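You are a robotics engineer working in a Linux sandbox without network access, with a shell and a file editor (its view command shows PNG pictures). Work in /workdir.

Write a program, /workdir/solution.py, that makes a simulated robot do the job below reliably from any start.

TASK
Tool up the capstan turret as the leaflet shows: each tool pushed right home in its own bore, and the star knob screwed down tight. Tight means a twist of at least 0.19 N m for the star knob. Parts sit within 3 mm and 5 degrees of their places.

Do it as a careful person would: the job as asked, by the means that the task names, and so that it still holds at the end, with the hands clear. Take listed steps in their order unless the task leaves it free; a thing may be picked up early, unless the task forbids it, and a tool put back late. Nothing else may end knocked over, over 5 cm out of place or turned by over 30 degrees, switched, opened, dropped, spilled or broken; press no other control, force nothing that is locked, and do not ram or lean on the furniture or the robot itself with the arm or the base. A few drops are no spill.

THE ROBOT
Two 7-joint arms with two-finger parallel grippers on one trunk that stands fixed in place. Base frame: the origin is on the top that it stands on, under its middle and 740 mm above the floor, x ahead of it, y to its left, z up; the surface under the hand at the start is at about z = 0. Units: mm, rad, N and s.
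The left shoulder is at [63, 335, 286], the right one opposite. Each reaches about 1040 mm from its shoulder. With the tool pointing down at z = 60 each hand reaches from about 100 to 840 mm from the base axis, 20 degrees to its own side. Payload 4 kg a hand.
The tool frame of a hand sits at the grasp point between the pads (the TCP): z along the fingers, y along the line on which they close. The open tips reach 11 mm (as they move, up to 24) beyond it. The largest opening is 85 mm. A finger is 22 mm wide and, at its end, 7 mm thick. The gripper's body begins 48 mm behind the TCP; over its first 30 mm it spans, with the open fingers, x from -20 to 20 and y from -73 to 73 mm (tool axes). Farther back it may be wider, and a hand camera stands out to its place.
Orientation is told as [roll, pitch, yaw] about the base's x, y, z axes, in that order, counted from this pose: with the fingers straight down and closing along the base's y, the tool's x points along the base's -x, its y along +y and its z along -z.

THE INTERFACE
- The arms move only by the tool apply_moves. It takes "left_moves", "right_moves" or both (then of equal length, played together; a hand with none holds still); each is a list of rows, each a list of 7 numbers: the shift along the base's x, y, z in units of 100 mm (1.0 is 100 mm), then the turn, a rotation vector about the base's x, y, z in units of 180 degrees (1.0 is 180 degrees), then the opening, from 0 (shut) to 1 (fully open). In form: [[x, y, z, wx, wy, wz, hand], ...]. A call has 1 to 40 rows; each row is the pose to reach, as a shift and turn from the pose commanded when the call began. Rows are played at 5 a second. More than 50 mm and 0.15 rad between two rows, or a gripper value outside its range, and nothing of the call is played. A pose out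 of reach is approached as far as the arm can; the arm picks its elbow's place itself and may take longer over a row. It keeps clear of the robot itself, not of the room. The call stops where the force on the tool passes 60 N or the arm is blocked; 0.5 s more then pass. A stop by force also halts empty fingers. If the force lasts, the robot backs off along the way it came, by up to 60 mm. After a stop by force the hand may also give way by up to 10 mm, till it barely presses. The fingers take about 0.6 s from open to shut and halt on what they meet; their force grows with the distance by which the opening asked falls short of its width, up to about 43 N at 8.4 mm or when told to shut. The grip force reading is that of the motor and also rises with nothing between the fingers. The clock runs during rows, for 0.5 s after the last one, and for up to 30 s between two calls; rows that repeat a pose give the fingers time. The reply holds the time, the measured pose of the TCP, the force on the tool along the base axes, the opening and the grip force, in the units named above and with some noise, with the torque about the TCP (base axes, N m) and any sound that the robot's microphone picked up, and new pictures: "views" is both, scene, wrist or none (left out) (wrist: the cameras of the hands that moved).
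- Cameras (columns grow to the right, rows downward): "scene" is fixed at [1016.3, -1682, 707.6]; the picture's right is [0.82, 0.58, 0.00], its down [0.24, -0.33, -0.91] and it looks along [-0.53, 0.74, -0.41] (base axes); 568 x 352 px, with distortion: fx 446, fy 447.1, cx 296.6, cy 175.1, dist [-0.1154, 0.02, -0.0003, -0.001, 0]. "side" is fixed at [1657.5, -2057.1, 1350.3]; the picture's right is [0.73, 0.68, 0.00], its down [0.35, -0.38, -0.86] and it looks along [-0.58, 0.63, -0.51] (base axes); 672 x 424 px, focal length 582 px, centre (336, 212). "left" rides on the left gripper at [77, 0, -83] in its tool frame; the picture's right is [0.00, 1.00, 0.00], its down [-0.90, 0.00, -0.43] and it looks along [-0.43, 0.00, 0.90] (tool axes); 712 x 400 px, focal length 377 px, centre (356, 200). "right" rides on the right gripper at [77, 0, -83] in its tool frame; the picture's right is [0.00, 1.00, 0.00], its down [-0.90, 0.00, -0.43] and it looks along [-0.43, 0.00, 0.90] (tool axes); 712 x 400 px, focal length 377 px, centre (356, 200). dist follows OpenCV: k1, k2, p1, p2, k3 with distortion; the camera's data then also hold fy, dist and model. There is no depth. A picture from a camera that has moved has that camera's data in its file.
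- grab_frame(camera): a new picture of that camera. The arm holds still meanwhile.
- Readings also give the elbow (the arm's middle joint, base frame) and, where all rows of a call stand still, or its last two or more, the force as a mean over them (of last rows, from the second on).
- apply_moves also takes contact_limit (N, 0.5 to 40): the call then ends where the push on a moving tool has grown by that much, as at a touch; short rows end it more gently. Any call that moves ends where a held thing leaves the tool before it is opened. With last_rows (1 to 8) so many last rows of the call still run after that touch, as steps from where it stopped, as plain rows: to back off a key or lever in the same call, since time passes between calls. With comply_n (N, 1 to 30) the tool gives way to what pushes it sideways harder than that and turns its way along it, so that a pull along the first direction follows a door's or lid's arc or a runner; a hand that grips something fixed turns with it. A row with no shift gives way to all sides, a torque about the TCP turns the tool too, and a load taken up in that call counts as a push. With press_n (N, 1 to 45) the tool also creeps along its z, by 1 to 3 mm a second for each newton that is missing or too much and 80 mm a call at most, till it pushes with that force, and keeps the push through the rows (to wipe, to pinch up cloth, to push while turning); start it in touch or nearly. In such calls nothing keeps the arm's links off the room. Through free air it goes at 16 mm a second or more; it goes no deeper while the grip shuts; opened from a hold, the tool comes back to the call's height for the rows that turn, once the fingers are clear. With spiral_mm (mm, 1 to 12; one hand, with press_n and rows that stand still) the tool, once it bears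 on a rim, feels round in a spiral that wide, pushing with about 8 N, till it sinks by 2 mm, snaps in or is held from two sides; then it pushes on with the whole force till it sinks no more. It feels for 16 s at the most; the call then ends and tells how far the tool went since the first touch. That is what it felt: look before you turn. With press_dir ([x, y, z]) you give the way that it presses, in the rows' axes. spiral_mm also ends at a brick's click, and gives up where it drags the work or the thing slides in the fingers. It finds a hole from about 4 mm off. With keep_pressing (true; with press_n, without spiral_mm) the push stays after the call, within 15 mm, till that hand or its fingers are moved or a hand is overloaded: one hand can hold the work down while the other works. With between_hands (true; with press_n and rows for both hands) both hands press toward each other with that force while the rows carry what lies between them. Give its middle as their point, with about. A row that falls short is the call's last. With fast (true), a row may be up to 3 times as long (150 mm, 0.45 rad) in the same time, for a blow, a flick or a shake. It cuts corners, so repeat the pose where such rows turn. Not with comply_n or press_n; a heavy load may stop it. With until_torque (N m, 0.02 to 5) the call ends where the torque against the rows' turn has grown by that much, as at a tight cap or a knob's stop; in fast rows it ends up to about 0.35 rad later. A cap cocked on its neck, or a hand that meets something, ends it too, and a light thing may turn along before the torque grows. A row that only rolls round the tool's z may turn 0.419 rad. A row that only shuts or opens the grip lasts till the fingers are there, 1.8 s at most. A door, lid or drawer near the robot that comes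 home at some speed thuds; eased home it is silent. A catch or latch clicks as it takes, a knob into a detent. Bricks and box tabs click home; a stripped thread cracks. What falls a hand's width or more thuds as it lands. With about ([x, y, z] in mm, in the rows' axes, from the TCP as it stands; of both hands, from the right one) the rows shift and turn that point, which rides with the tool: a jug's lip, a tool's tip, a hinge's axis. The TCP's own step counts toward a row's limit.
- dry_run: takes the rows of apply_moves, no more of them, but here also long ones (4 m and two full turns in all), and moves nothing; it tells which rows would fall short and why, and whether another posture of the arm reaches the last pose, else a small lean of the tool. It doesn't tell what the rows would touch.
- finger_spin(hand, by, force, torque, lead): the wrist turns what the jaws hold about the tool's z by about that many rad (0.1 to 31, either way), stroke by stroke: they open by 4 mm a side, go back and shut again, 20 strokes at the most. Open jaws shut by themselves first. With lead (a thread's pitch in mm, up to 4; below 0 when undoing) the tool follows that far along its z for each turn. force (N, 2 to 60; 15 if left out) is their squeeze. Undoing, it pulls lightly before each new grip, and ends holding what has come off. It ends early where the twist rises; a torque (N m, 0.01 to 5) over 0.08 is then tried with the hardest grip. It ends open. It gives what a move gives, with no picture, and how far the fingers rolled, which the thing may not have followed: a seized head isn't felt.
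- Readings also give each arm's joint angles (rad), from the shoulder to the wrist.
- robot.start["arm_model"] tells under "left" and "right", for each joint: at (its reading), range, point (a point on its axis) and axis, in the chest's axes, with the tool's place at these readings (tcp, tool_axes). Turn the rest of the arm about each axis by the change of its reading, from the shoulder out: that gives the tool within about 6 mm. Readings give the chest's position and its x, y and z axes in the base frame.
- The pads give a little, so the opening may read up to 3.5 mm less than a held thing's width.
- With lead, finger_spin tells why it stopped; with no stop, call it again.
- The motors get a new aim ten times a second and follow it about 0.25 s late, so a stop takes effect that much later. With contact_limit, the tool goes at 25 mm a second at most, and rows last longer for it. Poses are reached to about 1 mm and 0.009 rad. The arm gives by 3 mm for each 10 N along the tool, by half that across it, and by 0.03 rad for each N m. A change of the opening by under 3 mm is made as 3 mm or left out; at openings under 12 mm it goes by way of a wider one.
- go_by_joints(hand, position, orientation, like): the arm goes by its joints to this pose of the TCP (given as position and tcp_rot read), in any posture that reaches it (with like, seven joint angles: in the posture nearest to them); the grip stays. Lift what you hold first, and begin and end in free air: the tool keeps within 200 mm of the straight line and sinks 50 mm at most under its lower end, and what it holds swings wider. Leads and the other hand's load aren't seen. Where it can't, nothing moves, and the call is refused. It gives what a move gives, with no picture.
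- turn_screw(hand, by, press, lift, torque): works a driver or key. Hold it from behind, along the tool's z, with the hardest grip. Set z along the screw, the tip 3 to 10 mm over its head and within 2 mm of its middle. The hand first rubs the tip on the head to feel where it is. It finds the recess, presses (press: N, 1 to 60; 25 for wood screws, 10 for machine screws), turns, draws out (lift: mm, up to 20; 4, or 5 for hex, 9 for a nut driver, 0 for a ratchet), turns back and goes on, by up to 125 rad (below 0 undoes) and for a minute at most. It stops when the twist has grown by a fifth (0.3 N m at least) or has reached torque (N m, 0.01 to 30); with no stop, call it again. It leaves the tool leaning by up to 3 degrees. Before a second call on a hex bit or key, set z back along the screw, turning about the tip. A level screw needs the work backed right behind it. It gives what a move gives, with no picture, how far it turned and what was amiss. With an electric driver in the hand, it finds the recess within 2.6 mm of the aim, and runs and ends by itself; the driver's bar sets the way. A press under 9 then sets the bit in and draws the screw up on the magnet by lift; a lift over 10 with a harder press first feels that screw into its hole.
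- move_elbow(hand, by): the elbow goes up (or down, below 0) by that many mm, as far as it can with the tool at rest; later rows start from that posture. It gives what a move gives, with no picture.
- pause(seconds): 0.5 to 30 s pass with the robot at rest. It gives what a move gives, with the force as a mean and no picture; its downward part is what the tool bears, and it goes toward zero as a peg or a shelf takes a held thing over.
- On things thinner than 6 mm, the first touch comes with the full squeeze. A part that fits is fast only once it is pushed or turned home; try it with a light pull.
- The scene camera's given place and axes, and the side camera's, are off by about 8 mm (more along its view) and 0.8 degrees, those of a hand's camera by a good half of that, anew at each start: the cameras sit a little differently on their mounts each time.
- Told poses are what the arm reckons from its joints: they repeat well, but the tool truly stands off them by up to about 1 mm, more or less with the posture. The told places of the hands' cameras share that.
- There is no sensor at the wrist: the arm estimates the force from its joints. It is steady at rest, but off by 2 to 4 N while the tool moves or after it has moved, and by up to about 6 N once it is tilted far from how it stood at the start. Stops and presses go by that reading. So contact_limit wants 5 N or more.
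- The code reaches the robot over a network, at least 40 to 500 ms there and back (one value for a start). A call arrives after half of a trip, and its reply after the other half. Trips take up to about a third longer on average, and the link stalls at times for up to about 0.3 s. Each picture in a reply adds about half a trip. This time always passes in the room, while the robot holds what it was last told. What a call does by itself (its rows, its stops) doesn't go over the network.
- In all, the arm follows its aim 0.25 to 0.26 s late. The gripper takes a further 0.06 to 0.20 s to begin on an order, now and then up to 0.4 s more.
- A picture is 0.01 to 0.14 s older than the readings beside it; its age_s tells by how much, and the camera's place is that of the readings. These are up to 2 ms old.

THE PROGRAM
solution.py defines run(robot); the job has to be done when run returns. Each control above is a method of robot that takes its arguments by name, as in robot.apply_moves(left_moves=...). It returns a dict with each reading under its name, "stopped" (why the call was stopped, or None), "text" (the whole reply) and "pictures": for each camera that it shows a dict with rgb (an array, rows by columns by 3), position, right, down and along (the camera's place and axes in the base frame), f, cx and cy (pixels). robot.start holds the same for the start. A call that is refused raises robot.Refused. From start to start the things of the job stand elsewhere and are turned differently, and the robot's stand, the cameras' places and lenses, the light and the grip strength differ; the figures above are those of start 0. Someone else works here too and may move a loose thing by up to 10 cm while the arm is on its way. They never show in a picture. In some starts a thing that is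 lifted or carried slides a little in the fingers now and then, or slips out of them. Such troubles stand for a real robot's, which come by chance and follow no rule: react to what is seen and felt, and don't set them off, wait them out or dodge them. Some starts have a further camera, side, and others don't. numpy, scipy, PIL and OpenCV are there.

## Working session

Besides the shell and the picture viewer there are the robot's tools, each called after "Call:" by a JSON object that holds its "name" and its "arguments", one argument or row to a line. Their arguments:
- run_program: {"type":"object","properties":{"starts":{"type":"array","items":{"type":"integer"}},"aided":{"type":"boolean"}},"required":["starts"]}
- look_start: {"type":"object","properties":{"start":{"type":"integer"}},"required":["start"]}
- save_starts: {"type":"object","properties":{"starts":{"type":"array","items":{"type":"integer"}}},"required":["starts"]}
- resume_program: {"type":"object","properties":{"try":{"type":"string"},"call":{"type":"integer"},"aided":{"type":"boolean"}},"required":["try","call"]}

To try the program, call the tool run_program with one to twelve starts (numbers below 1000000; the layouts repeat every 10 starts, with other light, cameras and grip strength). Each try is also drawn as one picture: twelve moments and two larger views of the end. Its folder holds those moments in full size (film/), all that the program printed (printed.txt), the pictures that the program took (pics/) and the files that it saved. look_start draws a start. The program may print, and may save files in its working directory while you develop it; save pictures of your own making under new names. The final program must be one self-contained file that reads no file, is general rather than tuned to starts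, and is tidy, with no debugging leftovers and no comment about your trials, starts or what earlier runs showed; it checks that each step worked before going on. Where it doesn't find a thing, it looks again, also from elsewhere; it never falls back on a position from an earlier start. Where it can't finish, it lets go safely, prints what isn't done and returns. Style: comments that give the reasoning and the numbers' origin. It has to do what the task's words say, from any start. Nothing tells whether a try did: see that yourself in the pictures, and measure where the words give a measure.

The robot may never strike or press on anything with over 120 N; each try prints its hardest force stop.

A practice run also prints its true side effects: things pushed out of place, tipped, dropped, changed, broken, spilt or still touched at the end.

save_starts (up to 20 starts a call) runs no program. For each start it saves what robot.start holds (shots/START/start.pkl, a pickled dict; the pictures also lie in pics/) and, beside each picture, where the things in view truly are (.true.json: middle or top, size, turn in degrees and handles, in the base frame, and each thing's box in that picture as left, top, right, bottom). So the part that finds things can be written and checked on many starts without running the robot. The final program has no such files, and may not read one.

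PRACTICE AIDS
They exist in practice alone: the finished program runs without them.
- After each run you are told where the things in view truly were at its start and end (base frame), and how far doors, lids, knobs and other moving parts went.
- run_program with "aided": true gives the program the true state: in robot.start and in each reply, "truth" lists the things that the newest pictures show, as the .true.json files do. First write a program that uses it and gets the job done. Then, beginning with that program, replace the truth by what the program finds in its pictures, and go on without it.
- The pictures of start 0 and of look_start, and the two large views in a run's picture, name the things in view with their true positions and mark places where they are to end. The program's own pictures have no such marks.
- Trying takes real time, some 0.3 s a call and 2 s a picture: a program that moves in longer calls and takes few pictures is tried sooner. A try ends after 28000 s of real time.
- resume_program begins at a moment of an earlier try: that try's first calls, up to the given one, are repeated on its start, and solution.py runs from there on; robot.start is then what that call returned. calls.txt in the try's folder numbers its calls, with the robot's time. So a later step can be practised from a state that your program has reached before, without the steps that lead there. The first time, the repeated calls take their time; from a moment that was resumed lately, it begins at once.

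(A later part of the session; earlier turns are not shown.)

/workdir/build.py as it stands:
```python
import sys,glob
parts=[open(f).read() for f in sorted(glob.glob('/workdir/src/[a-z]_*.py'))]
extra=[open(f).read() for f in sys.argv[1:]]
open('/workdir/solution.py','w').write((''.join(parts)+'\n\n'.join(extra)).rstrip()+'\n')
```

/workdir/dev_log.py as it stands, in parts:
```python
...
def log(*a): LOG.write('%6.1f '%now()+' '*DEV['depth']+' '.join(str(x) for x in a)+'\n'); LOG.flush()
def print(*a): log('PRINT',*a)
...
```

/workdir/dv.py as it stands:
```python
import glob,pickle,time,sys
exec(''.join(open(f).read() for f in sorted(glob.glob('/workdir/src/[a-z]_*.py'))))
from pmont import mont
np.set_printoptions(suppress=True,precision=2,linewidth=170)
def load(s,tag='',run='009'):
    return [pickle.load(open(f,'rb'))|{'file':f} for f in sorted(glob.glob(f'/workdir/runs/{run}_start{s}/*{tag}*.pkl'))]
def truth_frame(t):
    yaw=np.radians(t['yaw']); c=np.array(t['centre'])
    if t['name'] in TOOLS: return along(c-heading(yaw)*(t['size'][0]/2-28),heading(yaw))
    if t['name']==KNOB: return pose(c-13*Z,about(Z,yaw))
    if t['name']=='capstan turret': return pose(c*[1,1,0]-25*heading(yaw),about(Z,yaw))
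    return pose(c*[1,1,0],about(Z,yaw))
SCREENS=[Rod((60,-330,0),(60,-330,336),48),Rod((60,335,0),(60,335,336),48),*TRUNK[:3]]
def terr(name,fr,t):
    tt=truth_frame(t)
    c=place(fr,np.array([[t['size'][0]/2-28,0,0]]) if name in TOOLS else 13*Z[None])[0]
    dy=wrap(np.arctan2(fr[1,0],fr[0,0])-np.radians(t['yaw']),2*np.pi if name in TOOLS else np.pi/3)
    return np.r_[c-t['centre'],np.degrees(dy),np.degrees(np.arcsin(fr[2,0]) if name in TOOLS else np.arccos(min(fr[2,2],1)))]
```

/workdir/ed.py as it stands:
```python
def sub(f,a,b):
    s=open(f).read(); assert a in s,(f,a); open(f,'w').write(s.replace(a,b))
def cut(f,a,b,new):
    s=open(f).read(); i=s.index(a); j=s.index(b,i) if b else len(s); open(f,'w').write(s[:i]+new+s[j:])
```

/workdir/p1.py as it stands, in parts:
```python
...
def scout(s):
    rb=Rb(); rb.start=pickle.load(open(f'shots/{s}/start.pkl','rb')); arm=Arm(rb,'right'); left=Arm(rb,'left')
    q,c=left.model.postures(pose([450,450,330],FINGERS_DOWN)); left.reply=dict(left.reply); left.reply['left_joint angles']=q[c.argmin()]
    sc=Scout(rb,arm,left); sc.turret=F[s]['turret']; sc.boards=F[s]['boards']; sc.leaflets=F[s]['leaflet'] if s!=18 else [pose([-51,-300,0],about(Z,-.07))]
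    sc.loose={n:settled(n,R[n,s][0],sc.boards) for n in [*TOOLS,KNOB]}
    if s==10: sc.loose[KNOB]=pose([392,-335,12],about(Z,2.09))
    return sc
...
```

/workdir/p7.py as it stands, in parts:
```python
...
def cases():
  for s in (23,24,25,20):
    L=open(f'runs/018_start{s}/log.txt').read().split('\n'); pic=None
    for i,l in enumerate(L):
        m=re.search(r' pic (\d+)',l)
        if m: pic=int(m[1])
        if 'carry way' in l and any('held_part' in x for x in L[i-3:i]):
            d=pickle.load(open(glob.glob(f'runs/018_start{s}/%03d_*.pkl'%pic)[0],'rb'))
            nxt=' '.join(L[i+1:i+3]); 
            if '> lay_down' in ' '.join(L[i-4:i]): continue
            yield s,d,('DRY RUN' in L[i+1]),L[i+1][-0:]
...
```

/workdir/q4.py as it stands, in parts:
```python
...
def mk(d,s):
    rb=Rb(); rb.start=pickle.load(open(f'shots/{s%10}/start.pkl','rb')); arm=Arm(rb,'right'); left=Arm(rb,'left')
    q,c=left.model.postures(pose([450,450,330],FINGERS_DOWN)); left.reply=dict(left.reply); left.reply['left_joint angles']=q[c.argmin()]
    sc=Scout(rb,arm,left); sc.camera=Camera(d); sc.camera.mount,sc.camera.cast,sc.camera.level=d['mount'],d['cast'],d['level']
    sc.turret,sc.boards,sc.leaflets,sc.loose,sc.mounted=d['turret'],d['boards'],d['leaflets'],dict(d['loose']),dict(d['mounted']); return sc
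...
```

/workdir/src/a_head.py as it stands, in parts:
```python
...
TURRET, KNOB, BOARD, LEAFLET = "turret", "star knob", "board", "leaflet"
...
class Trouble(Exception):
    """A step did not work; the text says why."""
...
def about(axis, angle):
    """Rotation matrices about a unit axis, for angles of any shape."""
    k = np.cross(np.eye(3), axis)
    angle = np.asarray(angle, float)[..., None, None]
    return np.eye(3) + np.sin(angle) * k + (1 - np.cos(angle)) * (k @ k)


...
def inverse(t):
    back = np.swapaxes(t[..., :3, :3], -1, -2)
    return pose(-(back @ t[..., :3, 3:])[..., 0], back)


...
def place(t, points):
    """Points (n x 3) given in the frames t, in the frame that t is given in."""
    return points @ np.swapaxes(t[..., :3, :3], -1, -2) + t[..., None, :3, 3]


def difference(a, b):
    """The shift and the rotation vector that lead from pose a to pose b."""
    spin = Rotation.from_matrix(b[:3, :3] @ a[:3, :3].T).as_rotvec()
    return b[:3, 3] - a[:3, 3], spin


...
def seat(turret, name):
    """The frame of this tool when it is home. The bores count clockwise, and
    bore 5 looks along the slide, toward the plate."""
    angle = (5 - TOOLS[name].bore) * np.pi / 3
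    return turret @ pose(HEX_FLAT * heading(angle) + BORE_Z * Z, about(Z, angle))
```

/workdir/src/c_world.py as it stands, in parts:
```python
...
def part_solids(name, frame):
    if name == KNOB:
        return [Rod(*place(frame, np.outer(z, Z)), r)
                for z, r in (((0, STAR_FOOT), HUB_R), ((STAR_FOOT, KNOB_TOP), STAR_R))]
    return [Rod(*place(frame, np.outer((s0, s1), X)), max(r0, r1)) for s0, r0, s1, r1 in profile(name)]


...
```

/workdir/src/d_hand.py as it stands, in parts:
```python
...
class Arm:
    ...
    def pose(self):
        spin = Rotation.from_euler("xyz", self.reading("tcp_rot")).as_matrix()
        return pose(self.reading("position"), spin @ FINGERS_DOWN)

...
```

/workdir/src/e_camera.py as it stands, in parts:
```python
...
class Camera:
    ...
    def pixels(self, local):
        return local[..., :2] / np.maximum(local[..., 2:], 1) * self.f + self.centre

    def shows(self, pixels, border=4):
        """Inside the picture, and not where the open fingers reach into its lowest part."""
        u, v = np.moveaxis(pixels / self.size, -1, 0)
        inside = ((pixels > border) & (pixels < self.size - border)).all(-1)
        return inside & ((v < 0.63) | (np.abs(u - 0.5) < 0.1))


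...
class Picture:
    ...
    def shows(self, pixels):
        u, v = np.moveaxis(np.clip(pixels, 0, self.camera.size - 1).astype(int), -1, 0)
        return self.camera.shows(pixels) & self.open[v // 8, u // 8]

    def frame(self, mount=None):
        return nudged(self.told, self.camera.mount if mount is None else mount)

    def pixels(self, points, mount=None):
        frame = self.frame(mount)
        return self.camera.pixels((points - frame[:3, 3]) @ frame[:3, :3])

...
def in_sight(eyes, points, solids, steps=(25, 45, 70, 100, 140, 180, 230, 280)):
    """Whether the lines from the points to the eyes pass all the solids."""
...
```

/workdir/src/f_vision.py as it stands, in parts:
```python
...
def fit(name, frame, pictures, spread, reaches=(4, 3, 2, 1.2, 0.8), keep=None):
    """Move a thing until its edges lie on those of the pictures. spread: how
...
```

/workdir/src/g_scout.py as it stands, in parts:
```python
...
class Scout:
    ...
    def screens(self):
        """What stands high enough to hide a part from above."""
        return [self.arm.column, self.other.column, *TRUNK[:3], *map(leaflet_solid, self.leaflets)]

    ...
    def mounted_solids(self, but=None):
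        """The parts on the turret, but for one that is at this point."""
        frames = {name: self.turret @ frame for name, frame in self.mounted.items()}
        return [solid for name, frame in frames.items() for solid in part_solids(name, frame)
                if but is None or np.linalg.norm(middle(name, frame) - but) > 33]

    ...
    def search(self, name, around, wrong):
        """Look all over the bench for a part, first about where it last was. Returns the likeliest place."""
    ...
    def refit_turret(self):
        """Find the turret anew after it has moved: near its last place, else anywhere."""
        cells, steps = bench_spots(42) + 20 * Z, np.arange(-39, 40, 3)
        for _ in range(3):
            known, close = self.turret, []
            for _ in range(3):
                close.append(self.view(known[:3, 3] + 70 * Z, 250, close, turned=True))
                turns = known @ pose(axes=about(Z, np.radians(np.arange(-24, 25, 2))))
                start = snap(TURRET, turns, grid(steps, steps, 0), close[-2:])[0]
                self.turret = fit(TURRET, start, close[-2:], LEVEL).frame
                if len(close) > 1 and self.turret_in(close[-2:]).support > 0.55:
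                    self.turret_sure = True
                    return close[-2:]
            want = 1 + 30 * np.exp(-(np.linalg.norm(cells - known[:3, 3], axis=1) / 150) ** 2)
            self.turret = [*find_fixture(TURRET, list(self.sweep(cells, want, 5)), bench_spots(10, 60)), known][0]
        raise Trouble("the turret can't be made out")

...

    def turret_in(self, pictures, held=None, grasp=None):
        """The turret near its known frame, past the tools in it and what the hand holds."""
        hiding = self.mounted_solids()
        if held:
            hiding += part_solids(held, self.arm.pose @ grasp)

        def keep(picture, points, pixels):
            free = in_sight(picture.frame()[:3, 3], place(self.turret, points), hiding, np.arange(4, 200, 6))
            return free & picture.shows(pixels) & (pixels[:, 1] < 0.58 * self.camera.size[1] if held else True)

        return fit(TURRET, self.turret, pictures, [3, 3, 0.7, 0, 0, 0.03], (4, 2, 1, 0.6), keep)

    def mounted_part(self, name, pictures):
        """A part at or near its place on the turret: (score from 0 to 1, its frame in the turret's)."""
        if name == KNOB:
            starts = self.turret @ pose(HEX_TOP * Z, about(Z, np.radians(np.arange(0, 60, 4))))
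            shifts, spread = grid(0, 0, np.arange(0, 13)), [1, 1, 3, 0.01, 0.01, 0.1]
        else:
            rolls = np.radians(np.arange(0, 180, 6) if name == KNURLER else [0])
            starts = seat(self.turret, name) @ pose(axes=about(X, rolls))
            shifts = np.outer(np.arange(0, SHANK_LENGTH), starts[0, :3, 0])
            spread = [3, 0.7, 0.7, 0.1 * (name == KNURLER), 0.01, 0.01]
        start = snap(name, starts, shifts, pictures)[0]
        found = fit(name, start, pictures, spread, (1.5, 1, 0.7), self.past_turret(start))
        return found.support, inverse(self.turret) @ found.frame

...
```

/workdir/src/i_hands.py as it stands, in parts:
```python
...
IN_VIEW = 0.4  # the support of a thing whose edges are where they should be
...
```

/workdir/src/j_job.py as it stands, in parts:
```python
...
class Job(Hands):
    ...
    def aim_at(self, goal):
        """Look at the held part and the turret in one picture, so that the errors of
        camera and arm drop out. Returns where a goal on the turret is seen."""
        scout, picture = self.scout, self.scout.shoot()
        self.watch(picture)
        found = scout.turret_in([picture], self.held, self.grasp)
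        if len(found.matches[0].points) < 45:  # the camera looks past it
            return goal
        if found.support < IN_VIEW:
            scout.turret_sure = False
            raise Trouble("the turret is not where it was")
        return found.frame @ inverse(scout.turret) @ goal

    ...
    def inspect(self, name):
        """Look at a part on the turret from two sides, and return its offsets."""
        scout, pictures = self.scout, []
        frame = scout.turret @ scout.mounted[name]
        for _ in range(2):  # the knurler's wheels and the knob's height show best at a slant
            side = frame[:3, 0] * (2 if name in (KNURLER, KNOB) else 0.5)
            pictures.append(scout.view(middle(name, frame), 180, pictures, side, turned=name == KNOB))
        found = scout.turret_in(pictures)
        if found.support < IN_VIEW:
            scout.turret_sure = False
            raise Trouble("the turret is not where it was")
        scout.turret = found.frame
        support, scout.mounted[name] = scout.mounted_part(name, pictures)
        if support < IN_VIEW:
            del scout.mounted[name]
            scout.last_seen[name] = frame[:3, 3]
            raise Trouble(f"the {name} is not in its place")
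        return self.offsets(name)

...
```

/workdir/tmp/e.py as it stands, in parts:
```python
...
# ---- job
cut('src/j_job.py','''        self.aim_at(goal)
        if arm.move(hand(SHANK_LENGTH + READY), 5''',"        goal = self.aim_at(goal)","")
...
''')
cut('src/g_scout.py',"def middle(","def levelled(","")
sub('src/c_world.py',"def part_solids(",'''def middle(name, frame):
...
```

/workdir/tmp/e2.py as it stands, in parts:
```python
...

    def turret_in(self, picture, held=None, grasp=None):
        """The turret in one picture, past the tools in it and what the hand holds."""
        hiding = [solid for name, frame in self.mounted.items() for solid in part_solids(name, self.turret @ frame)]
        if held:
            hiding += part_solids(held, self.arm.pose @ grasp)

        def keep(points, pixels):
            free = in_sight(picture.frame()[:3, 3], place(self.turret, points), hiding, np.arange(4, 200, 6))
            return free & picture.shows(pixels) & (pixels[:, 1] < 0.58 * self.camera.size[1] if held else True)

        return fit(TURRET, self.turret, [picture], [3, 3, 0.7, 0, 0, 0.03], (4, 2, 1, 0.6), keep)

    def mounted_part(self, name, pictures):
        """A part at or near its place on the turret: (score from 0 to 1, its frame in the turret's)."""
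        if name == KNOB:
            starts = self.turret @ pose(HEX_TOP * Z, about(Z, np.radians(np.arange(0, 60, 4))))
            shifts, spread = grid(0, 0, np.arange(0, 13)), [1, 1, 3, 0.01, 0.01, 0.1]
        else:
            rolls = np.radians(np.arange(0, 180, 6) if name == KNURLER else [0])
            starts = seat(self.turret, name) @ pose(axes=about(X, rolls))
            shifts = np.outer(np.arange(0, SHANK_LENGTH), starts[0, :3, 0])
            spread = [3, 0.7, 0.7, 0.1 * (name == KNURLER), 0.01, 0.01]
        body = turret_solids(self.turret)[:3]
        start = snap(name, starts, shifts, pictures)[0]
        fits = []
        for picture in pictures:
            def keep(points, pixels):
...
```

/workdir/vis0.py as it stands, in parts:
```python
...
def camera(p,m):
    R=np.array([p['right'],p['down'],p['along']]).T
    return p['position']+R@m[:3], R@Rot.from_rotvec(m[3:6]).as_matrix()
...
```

```bash
cd /workdir && cat q4.py; cat ed.py; cat v1.py | head -50; ls runs/019_start28 | head -300 | tr '\n' ' '
```

```text
exec(open('v1.py').read().rsplit("if __name__",1)[0])
class Rb: pass
def mk(d,s):
    rb=Rb(); rb.start=pickle.load(open(f'shots/{s%10}/start.pkl','rb')); arm=Arm(rb,'right'); left=Arm(rb,'left')
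    q,c=left.model.postures(pose([450,450,330],FINGERS_DOWN)); left.reply=dict(left.reply); left.reply['left_joint angles']=q[c.argmin()]
    sc=Scout(rb,arm,left); sc.camera=Camera(d); sc.camera.mount,sc.camera.cast,sc.camera.level=d['mount'],d['cast'],d['level']
    sc.turret,sc.boards,sc.leaflets,sc.loose,sc.mounted=d['turret'],d['boards'],d['leaflets'],dict(d['loose']),dict(d['mounted']); return sc
CASES=[(25,KNURLER,(323,-701,26)),(23,'countersink',(323,-466,24)),(24,KNOB,(249,-624,101)),(23,KNOB,(99,-468,13)),(24,KNOB,(382,-173,13)),(25,KNOB,(214,-325,27))]
if __name__=='__main__':
  ims=[]
  for s,n,c in CASES:
    c=np.array(c,float); D=[]
    for f in sorted(glob.glob(f'runs/017_start{s}/*.pkl')):
        d=pickle.load(open(f,'rb')); t=[t for t in d['truth'] or [] if t['name']==n and np.linalg.norm(np.array(t['centre'])-c)<4]
        if t and 150<np.linalg.norm(np.array(d['position'])-c)<420 and not d['held']: D.append(d|{'t':t[0],'file':f})
    if not D: print(s,n,'no pics'); continue
    sc=mk(D[0],s); sc.loose.pop(n,None); sc.mounted.pop(n,None)
    D=[d for d in D if (lambda p:p.shows(p.pixels(c[None]))[0])(Picture(d,sc.camera,sc.screens()))]
    D=sorted(D,key=lambda d:np.linalg.norm(np.array(d['position'])-c))[:8]
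    best=max(((a,b) for a in D for b in D),key=lambda ab:min(np.linalg.norm(unit(ab[0]['position']-c)-unit(ab[1]['position']-c)),.7)-sum(np.linalg.norm(d['position']-c) for d in ab)/600)
    P=[Picture(d,sc.camera,sc.screens()) for d in best]; t0=time.time()
    print(s,n,len(D),[d['file'][-14:] for d in best],[np.linalg.norm(d['position']-c).round() for d in best],best[0]['t']['size'],best[0]['t']['yaw'])
    for p in P:
        s1,f1=find_part(n,p,sc.spots(n,c),sc.boards); print('   flat %.2f'%s1,f1 is not None and terr(n,f1,best[0]['t']))
    t0=time.time(); score,f=find_fallen(n,P,sc.room(n,c+[20,-30,0]),sc.past_turret)
    print('   fallen %.2f'%score,f is not None and terr(n,f,best[0]['t']),'%.1fs'%(time.time()-t0),f is not None and settled(n,f,sc.boards)[2,2])
    for p in P: ims.append(crop(draw(p,[(n,f)] if f is not None else [],2),p.pixels(c[None])[0],2,80))
  mont(ims,'tmp/m.png',4,1)
def sub(f,a,b):
    s=open(f).read(); assert a in s,(f,a); open(f,'w').write(s.replace(a,b))
def cut(f,a,b,new):
    s=open(f).read(); i=s.index(a); j=s.index(b,i) if b else len(s); open(f,'w').write(s[:i]+new+s[j:])
exec(open('dv.py').read())
def draw(p,items,sc=1):
    im=cv2.resize(p.rgb,None,fx=sc,fy=sc,interpolation=cv2.INTER_CUBIC)
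    for name,fr in items:
        eye=place(inverse(fr),p.frame()[None,:3,3])[0]
        for u,v in p.pixels(place(fr,outline(name,eye)[0])):
            if -10<u<800 and -10<v<500: cv2.circle(im,(int(((u+.5)*sc-.5)*16),int(((v+.5)*sc-.5)*16)),10,(255,0,255),-1,cv2.LINE_AA,4)
    return im
def crop(im,uv,sc,h):
    return cv2.getRectSubPix(im,(int(2*h*sc),int(2*h*sc)),(float(uv[0]*sc),float(uv[1]*sc)))
if __name__=="__main__":
    D=load(12); cam=Camera(D[0]); t0=time.time(); P=[Picture(d,cam) for d in D]; print((time.time()-t0)/len(P))
    ims=[]
    for p in (P[0],P[3],P[13],P[-1]):
        k=p.kinds
        ims+=[p.rgb,np.uint8(255*np.stack([k['wood'],k['bench'],k['grey']],-1)),np.uint8(255*np.stack([k['white'],k['light'],k['dark']],-1))]
    mont(ims,'tmp/m.png',3,.7)
000_prepare.pkl 001_prepare.pkl 002_prepare.pkl 003_prepare.pkl 004_prepare.pkl 005_prepare.pkl 006_prepare.pkl 007_prepare.pkl 008_prepare.pkl 009_prepare.pkl 010_prepare.pkl 011_prepare.pkl 012_prepare.pkl 013_prepare.pkl 014_refit_turret.pkl 015_refit_turret.pkl 016_locate.pkl 017_locate.pkl 018_close_on.pkl 019_pick.pkl 020_locate.pkl 021_locate.pkl 022_close_on.pkl 023_pick.pkl 024_aim_at.pkl 025_inspect.pkl 026_inspect.pkl 027_locate.pkl 028_locate.pkl 029_close_on.pkl 030_pick.pkl 031_locate.pkl 032_locate.pkl 033_close_on.pkl 034_pick.pkl 035_locate.pkl 036_locate.pkl 037_close_on.pkl 038_pick.pkl 039_aim_at.pkl 040_inspect.pkl 041_inspect.pkl 042_locate.pkl 043_locate.pkl 044_close_on.pkl 045_pick.pkl 046_locate.pkl 047_locate.pkl 048_close_on.pkl 049_pick.pkl 050_locate.pkl 051_locate.pkl 052_close_on.pkl 053_pick.pkl 054_aim_at.pkl 055_inspect.pkl 056_inspect.pkl 057_locate.pkl 058_locate.pkl 059_close_on.pkl 060_pick.pkl 061_locate.pkl 062_locate.pkl 063_close_on.pkl 064_pick.pkl 065_aim_at.pkl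 066_inspect.pkl 067_inspect.pkl 068_refit_turret.pkl 069_refit_turret.pkl 070_locate.pkl 071_locate.pkl 072_close_on.pkl 073_pick.pkl 074_locate.pkl 075_locate.pkl 076_locate.pkl 077_locate.pkl 078_close_on.pkl 079_pick.pkl 080_locate.pkl 081_locate.pkl 082_locate.pkl 083_search.pkl 084_locate.pkl 085_locate.pkl 086_close_on.pkl 087_pick.pkl 088_recover.pkl 089_locate.pkl 090_locate.pkl 091_close_on.pkl 092_pick.pkl 093_aim_at.pkl 094_inspect.pkl 095_inspect.pkl 096_refit_turret.pkl 097_refit_turret.pkl 098_inspect.pkl 099_inspect.pkl 100_locate.pkl 101_locate.pkl 102_locate.pkl 103_inspect.pkl 104_inspect.pkl 105_inspect.pkl 106_inspect.pkl 107_refit_turret.pkl 108_refit_turret.pkl 109_inspect.pkl 110_inspect.pkl 111_refit_turret.pkl 112_refit_turret.pkl 113_inspect.pkl 114_inspect.pkl 115_refit_turret.pkl 116_refit_turret.pkl 117_inspect.pkl 118_inspect.pkl 119_refit_turret.pkl 120_refit_turret.pkl 121_locate.pkl 122_locate.pkl 123_close_on.pkl 124_pick.pkl 125_locate.pkl 126_locate.pkl 127_close_on.pkl 128_pick.pkl 129_locate.pkl 130_locate.pkl 131_locate.pkl 132_locate.pkl 133_search.pkl 134_search.pkl 135_search.pkl 136_search.pkl 137_search.pkl 138_search.pkl 139_search.pkl 140_search.pkl 141_search.pkl 142_search.pkl 143_search.pkl 144_search.pkl 145_search.pkl 146_search.pkl 147_locate.pkl 148_locate.pkl 149_locate.pkl 150_search.pkl 151_search.pkl 152_search.pkl 153_search.pkl 154_search.pkl 155_search.pkl 156_search.pkl 157_search.pkl 158_search.pkl 159_search.pkl 160_search.pkl 161_search.pkl 162_search.pkl 163_search.pkl 164_locate.pkl 165_locate.pkl 166_locate.pkl 167_locate.pkl 168_search.pkl 169_search.pkl 170_search.pkl 171_search.pkl 172_search.pkl 173_search.pkl 174_search.pkl 175_search.pkl 176_search.pkl 177_search.pkl 178_search.pkl 179_search.pkl 180_search.pkl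 181_search.pkl 182_locate.pkl 183_locate.pkl 184_locate.pkl 185_locate.pkl 186_refit_turret.pkl 187_refit_turret.pkl 188_look_over.pkl calls.txt film film.png log.txt pics printed.txt solution.py 
```

```bash
cd /workdir && cat > q5.py <<'EOF'
exec(open('q4.py').read().rsplit("if __name__",1)[0])
import sys
np.set_printoptions(suppress=True,precision=2,linewidth=200)
for run in sys.argv[1:]:
    s=int(run.split('start')[1]); fs=[f for f in sorted(glob.glob(f'runs/{run}/*.pkl')) if 'inspect' in f or 'refit' in f]
    D=[pickle.load(open(f,'rb')) for f in fs]; sc=mk(D[0],s); print(run,'mount',sc.camera.mount*[1,1,1,100,100,100])
    M=[];res=[]
    for d,f in zip(D,fs):
        t=[t for t in d['truth'] if 'turret' in t['name']]
        sc.turret=d['turret'].copy(); sc.turret[2,3]=0; sc.mounted=d['mounted']; p=Picture(d,sc.camera,sc.screens()); r=sc.turret_in([p])
        print(f[-22:],'%.2f'%r.support,r.frame[:3,3],'%.1f'%np.degrees(np.arctan2(r.frame[1,0],r.frame[0,0])),t and (t[0]['centre'],t[0]['yaw']),d['q'].round(1))
EOF
python q5.py 019_start28
```

```text
019_start28 mount [  1.08  -1.38 -11.72  -0.4    0.14  -0.76]
8/014_refit_turret.pkl 0.72 [ 285.08 -283.35   -0.24] 92.7 ([284.0, -259.0, 49.0], 94.0) [ 0.1  0.3  0.   1.8 -0.   1.3 -1.6]
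8/015_refit_turret.pkl 0.77 [ 285.13 -284.22   -1.09] 93.3 ([284.0, -259.0, 49.0], 94.0) [ 0.5  0.3 -0.1  1.9  0.2  1.3  2. ]
tart28/025_inspect.pkl 0.70 [ 284.99 -282.05   -1.42] 93.5 ([284.0, -259.0, 49.0], 94.0) [-0.5  0.5  0.   2.  -0.2  0.9  1.2]
tart28/026_inspect.pkl 0.79 [ 284.13 -282.56   -1.31] 93.3 ([284.0, -259.0, 49.0], 94.0) [-0.3  0.4 -0.1  2.  -0.3  1.   2.6]
tart28/040_inspect.pkl 0.64 [ 284.03 -284.29   -1.55] 93.4 ([284.0, -259.0, 49.0], 94.0) [ 0.4  0.3  0.   2.2 -0.2  1.  -1.9]
tart28/041_inspect.pkl 0.78 [ 285.36 -284.97   -0.63] 93.3 ([284.0, -259.0, 49.0], 94.0) [ 0.8  0.3 -0.   2.3  0.3  0.9  2.1]
tart28/055_inspect.pkl 0.73 [ 284.72 -282.49   -1.35] 93.5 ([284.0, -259.0, 49.0], 94.0) [ 0.7  0.6  0.   1.8  0.1  1.1 -1.3]
tart28/056_inspect.pkl 0.77 [ 286.09 -282.61   -0.83] 93.6 ([284.0, -259.0, 49.0], 94.0) [ 0.4  0.6  0.   1.7  0.   1.1 -1.5]
tart28/066_inspect.pkl 0.85 [ 284.78 -282.59   -0.85] 93.3 ([284.0, -259.0, 49.0], 94.0) [-0.8  0.5 -0.5  2.   0.   0.9  2.4]
tart28/067_inspect.pkl 0.88 [ 285.22 -284.83   -0.65] 93.7 ([284.0, -259.0, 49.0], 94.0) [0.1 0.2 0.  2.3 0.4 0.9 2.3]
8/068_refit_turret.pkl 0.82 [ 284.41 -283.1    -1.72] 93.4 ([284.0, -259.0, 49.0], 94.0) [ 0.4  0.2 -0.   2.   0.   0.9  2.2]
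8/069_refit_turret.pkl 0.80 [ 285.67 -282.97    0.26] 93.1 ([284.0, -259.0, 49.0], 94.0) [ 0.1  0.2 -0.   2.1  0.   0.9 -1.7]
tart28/094_inspect.pkl 0.77 [ 283.73 -284.04   -1.26] 93.4 ([284.0, -259.0, 49.0], 94.0) [ 0.8  0.3 -0.   2.2  0.1  1.   0.2]
tart28/095_inspect.pkl 0.82 [ 285.61 -284.25   -0.73] 93.5 ([284.0, -259.0, 49.0], 94.0) [ 1.4  0.4  0.6  2.2  0.   0.9 -2.3]
8/096_refit_turret.pkl 0.84 [ 285.4  -284.68   -0.72] 93.3 ([284.0, -259.0, 49.0], 94.0) [ 1.4  0.3  0.8  2.1 -0.   1.2 -2.6]
8/097_refit_turret.pkl 0.80 [ 285.17 -283.15   -0.8 ] 93.4 ([284.0, -259.0, 49.0], 94.0) [-0.1 -0.   0.   2.3  0.   0.9  0.2]
tart28/098_inspect.pkl 0.82 [ 284.26 -282.54   -0.72] 93.5 ([284.0, -259.0, 49.0], 94.0) [-0.4  0.2  0.   2.3 -0.2  1.   1.1]
tart28/099_inspect.pkl 0.89 [ 285.37 -284.85   -0.72] 93.7 ([284.0, -259.0, 49.0], 94.0) [ 0.   0.2 -0.   2.3  0.4  0.9  2.3]
tart28/103_inspect.pkl 0.86 [ 283.98 -282.94   -0.8 ] 93.3 ([284.0, -259.0, 49.0], 94.0) [-0.3  0.2 -0.   2.2 -0.1  1.   1.4]
tart28/104_inspect.pkl 0.71 [ 285.6  -283.61    0.11] 93.3 ([284.0, -259.0, 49.0], 94.0) [-0.4  0.4  0.   2.1 -0.3  1.  -2.1]
tart28/105_inspect.pkl 0.77 [ 283.8  -284.07   -1.28] 93.4 ([284.0, -259.0, 49.0], 94.0) [ 0.8  0.3 -0.   2.2  0.1  1.   0.2]
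tart28/106_inspect.pkl 0.82 [ 285.73 -284.06   -0.75] 93.4 ([284.0, -259.0, 49.0], 94.0) [ 1.3  0.4  0.6  2.1  0.   0.9 -2.3]
8/107_refit_turret.pkl 0.73 [ 285.67 -283.38   -0.1 ] 93.3 ([284.0, -259.0, 49.0], 94.0) [ 0.9  0.4  0.6  1.8  0.   1.2 -2.4]
8/108_refit_turret.pkl 0.81 [ 283.99 -283.83    0.3 ] 93.4 ([284.0, -259.0, 49.0], 94.0) [ 0.7  0.2 -0.   2.1  0.1  1.2  0.2]
tart28/109_inspect.pkl 0.77 [ 283.89 -283.87   -1.42] 93.3 ([284.0, -259.0, 49.0], 94.0) [ 0.8  0.3 -0.   2.2  0.1  1.   0.2]
tart28/110_inspect.pkl 0.81 [ 285.71 -284.01   -0.73] 93.5 ([284.0, -259.0, 49.0], 94.0) [ 1.3  0.4  0.6  2.2  0.   0.9 -2.3]
8/111_refit_turret.pkl 0.74 [ 285.68 -283.74   -0.2 ] 93.3 ([284.0, -259.0, 49.0], 94.0) [ 0.9  0.4  0.6  1.8  0.   1.2 -2.4]
8/112_refit_turret.pkl 0.80 [ 284.12 -283.7     0.29] 93.3 ([284.0, -259.0, 49.0], 94.0) [ 0.7  0.2 -0.   2.1  0.1  1.2  0.2]
tart28/113_inspect.pkl 0.77 [ 283.72 -283.83   -1.19] 93.3 ([284.0, -259.0, 49.0], 94.0) [ 0.8  0.3 -0.1  2.2  0.1  1.   0.1]
tart28/114_inspect.pkl 0.82 [ 285.73 -284.21   -0.8 ] 93.5 ([284.0, -259.0, 49.0], 94.0) [ 1.3  0.4  0.6  2.2  0.   0.9 -2.3]
8/115_refit_turret.pkl 0.74 [ 285.64 -283.46   -0.17] 93.3 ([284.0, -259.0, 49.0], 94.0) [ 0.9  0.4  0.6  1.8  0.   1.2 -2.4]
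8/116_refit_turret.pkl 0.81 [ 283.83 -283.76    0.38] 93.4 ([284.0, -259.0, 49.0], 94.0) [ 0.7  0.2 -0.   2.1  0.1  1.2  0.2]
tart28/117_inspect.pkl 0.77 [ 283.92 -284.05   -1.24] 93.4 ([284.0, -259.0, 49.0], 94.0) [ 0.8  0.3 -0.1  2.2  0.1  1.   0.2]
tart28/118_inspect.pkl 0.83 [ 285.64 -284.05   -0.67] 93.5 ([284.0, -259.0, 49.0], 94.0) [ 1.4  0.4  0.6  2.2  0.   0.9 -2.3]
8/119_refit_turret.pkl 0.75 [ 285.59 -283.71   -0.05] 93.3 ([284.0, -259.0, 49.0], 94.0) [ 0.9  0.4  0.6  1.8  0.   1.2 -2.4]
8/120_refit_turret.pkl 0.81 [ 284.04 -283.9     0.38] 93.4 ([284.0, -259.0, 49.0], 94.0) [ 0.7  0.2 -0.   2.1  0.1  1.2  0.2]
8/186_refit_turret.pkl 0.82 [ 285.17 -282.7    -1.04] 93.3 ([284.0, -259.0, 49.0], 94.0) [-0.1  0.1 -0.   2.1  0.   0.9  1.1]
8/187_refit_turret.pkl 0.78 [ 285.48 -284.62   -0.66] 93.3 ([284.0, -259.0, 49.0], 94.0) [ 0.7  0.1 -0.1  2.1  0.3  1.1  2.2]
```

```bash
cd /workdir && cat > e1.py <<'EOF'
from ed import *
cut('src/g_scout.py','    def turret_in(self','    def mounted_part','''    def turret_in(self, picture, held=None, grasp=None):
        """The turret near its known frame, past the tools in it and what the hand holds."""
        hiding = self.mounted_solids()
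        if held:
            hiding += part_solids(held, self.arm.pose @ grasp)

        def keep(_, points, pixels):
            free = in_sight(picture.frame()[:3, 3], place(self.turret, points), hiding, np.arange(4, 200, 6))
            above_held = pixels[:, 1] < 0.58 * self.camera.size[1]
            return free & picture.shows(pixels) & (above_held | (held is None))

        return fit(TURRET, self.turret, [picture], [3, 3, 0.7, 0, 0, 0.03], (4, 2, 1, 0.6), keep)

    def align(self, pictures, least):
        """Whether all these pictures show the turret with this support. The arm stands a mm or so
        off its told pose, differently in each; each is therefore moved to agree with their mean."""
        fits = [self.turret_in(picture) for picture in pictures]
        if min(f.support for f in fits) < least:
            return False
        shift, spin = np.mean([difference(self.turret, f.frame) for f in fits], 0)
        self.turret = pose(self.turret[:3, 3] + shift * [1, 1, 0], about(Z, spin[2]) @ self.turret[:3, :3])
        for picture, found in zip(pictures, fits):
            picture.told = self.turret @ inverse(found.frame) @ picture.told
        return True

''')
sub('src/g_scout.py','self.turret_in(close[-2:]).support > 0.55','self.align(close[-2:], 0.55)')
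sub('src/j_job.py','scout.turret_in([picture], self.held','scout.turret_in(picture, self.held')
sub('src/j_job.py','''        found = scout.turret_in(pictures)
        if found.support < IN_VIEW:
            scout.turret_sure = False
            raise Trouble("the turret is not where it was")
        scout.turret = found.frame
''','''        if not scout.align(pictures, IN_VIEW):
            scout.turret_sure = False
            raise Trouble("the turret is not where it was")
''')
EOF
PYTHONPATH=. python e1.py; cat dv.py; cat > q6.py <<'EOF'
exec(open('q4.py').read().rsplit("if __name__",1)[0])
import sys,re
np.set_printoptions(suppress=True,precision=2,linewidth=200)
for run in sys.argv[1:]:
    s=int(run.split('start')[1]); L=open(f'runs/{run}/log.txt').read().split('\n'); 
    for i,l in enumerate(L):
        m=re.search('> inspect (.*)',l)
        if not m: continue
        name=m.group(1).strip(); pics=[int(re.search(r'pic (\d+)',x).group(1)) for x in L[i+1:i+4] if ' pic ' in x][:2]
        old=[x.split('<')[1][:34] for x in L[i+1:i+7] if '< mounted_part' in x or '< turret_in' in x]
        D=[pickle.load(open(glob.glob(f'runs/{run}/{k:03d}_*.pkl')[0],'rb')) for k in pics]
        if len(D)<2: continue
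        sc=mk(D[0],s); sc.turret=sc.turret.copy(); sc.turret[2,3]=0; P=[Picture(d,sc.camera,sc.screens()) for d in D]
        ok=sc.align(P,0.4); sup,f=sc.mounted_part(name,P)
        off=f[:3,3]-[0,0,88] if name==KNOB else (inverse(seat(pose(),name))@f)[:3,3]
        print(run,pics,name,ok,'%.2f'%sup,off,[re.sub(r'[a-z_]+ (Fit)?','',o)[:8] for o in old])
EOF
python build.py; python q6.py 019_start28 019_start21 019_start24 019_start25
```

```text
import glob,pickle,time,sys
exec(''.join(open(f).read() for f in sorted(glob.glob('/workdir/src/[a-z]_*.py'))))
from pmont import mont
np.set_printoptions(suppress=True,precision=2,linewidth=170)
def load(s,tag='',run='009'):
    return [pickle.load(open(f,'rb'))|{'file':f} for f in sorted(glob.glob(f'/workdir/runs/{run}_start{s}/*{tag}*.pkl'))]
def truth_frame(t):
    yaw=np.radians(t['yaw']); c=np.array(t['centre'])
    if t['name'] in TOOLS: return along(c-heading(yaw)*(t['size'][0]/2-28),heading(yaw))
    if t['name']==KNOB: return pose(c-13*Z,about(Z,yaw))
    if t['name']=='capstan turret': return pose(c*[1,1,0]-25*heading(yaw),about(Z,yaw))
    return pose(c*[1,1,0],about(Z,yaw))
SCREENS=[Rod((60,-330,0),(60,-330,336),48),Rod((60,335,0),(60,335,336),48),*TRUNK[:3]]
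def terr(name,fr,t):
    tt=truth_frame(t)
    c=place(fr,np.array([[t['size'][0]/2-28,0,0]]) if name in TOOLS else 13*Z[None])[0]
    dy=wrap(np.arctan2(fr[1,0],fr[0,0])-np.radians(t['yaw']),2*np.pi if name in TOOLS else np.pi/3)
    return np.r_[c-t['centre'],np.degrees(dy),np.degrees(np.arcsin(fr[2,0]) if name in TOOLS else np.arccos(min(fr[2,2],1)))]
019_start28 [25, 26] stock stop True 0.51 [-0.04 -0.11 -0.42] [' (0.70 [', ' [0.486,']
019_start28 [40, 41] tap holder True 0.60 [ 0.44 -0.04 -0.46] [' (0.51 [', ' [0.608,']
019_start28 [55, 56] die holder True 0.61 [-0.25 -0.18 -0.21] [' (0.74 [', " [0.6, '"]
019_start28 [66, 67] countersink True 0.71 [ 0.05 -0.21 -0.53] [' (0.20 [']
019_start28 [94, 95] knurling head True 0.59 [ 0.44  0.04 -0.42] [' (0.39 [']
019_start28 [98, 99] countersink True 0.68 [ 0.11 -0.28 -0.31] [' (0.44 [', ' [0.386,']
019_start28 [103, 104] countersink True 0.64 [ 0.2  -0.14 -0.31] [' (0.69 [', ' [0.626,']
019_start28 [105, 106] knurling head True 0.58 [ 0.46  0.1  -0.43] [' (0.37 [']
019_start28 [109, 110] knurling head True 0.58 [ 0.49  0.06 -0.4 ] [' (0.38 [']
019_start28 [113, 114] knurling head True 0.58 [ 0.46  0.08 -0.32] [' (0.36 [']
019_start28 [117, 118] knurling head True 0.58 [ 0.47  0.05 -0.39] [' (0.38 [']
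019_start21 [23, 24] drill chuck True 0.57 [0.77 0.13 0.11] [' (0.73 [', " [0.6, '"]
019_start21 [96, 97] knurling head True 0.58 [0.29 0.03 0.01] [' (0.49 [', ' [0.513,']
019_start21 [99, 100] knurling head True 0.56 [ 0.52  0.08 -0.2 ] [' (0.42 [', ' [0.477,']
019_start21 [102, 103] knurling head True 0.56 [ 0.45  0.03 -0.4 ] [' (0.76 [', ' [0.55, ']
019_start21 [113, 114] countersink True 0.62 [-0.15  0.   -0.05] [' (0.65 [', ' [0.618,']
019_start21 [124, 125] stock stop True 0.53 [ 0.11  0.13 -0.38] [' (0.71 [', ' [0.553,']
019_start21 [139, 140] tap holder True 0.37 [19.26 -0.32 -0.07] [' (0.81 [', ' [0.444,']
019_start21 [142, 143] tap holder True 0.39 [16.55  0.27 -1.42] [' (0.81 [', ' [0.388,']
019_start21 [146, 147] tap holder True 0.47 [16.41 -0.02 -1.71] [' (0.78 [', ' [0.488,']
019_start21 [149, 150] tap holder True 0.49 [14.54  0.23 -1.28] [' (0.80 [', ' [0.54, ']
019_start21 [152, 153] tap holder True 0.41 [12.2   0.09 -0.99] [' (0.74 [', ' [0.573,']
019_start21 [155, 156] tap holder True 0.59 [ 1.8  -0.29 -0.28] [' (0.77 [', ' [0.606,']
019_start21 [158, 159] tap holder True 0.51 [ 0.25  0.14 -0.17] [' (0.71 [', ' [0.516,']
019_start21 [222, 223] drill chuck True 0.66 [ 0.44 -0.06 -0.56] [' (0.80 [', ' [0.658,', ' [0.662,']
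019_start24 [23, 24] countersink True 0.70 [ 0.26 -0.09 -0.15] [' (0.86 [', ' [0.708,']
019_start24 [34, 35] tap holder True 0.64 [ 0.74 -0.02 -0.25] [' (0.85 [', ' [0.641,']
019_start24 [45, 46] stock stop True 0.72 [ 0.26  0.19 -0.17] [' (0.84 [', ' [0.727,']
019_start24 [77, 78] die holder True 0.73 [0.23 0.06 0.04] [' (0.85 [', ' [0.725,']
019_start24 [88, 89] drill chuck True 0.65 [18.28 -0.18 -0.81] [' (0.76 [', ' [0.647,']
019_start24 [91, 92] drill chuck True 0.65 [16.14 -0.16 -0.8 ] [' (0.84 [', ' [0.673,']
019_start24 [94, 95] drill chuck True 0.65 [12.72 -0.11 -0.56] [' (0.84 [', ' [0.648,']
019_start24 [97, 98] drill chuck True 0.67 [ 0.47 -0.15 -0.03] [' (0.83 [', ' [0.666,']
019_start25 [23, 24] knurling head True 0.60 [ 0.61  0.02 -0.28] [' (0.76 [', ' [0.602,']
019_start25 [34, 35] die holder True 0.73 [ 0.26 -0.16 -0.01] [' (0.82 [', ' [0.732,']
019_start25 [45, 46] drill chuck True 0.70 [ 0.75  0.02 -0.29] [' (0.86 [', ' [0.707,']
019_start25 [60, 61] stock stop True 0.69 [ 0.26 -0.07 -0.38] [' (0.72 [', ' [0.714,']
019_start25 [75, 76] countersink True 0.77 [ 0.33 -0.1  -0.26] [' (0.85 [', ' [0.809,']
019_start25 [94, 95] tap holder True 0.64 [ 0.45 -0.04 -0.36] [' (0.79 [', ' [0.613,']
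019_start25 [122, 123] star knob True 0.74 [ 0.05  0.1  -0.25] [' (0.87 [', ' [0.734,']
019_start25 [127, 128] stock stop True 0.68 [ 0.54  0.07 -0.17] [' (0.85 [', ' [0.689,', ' [0.58, ']
```

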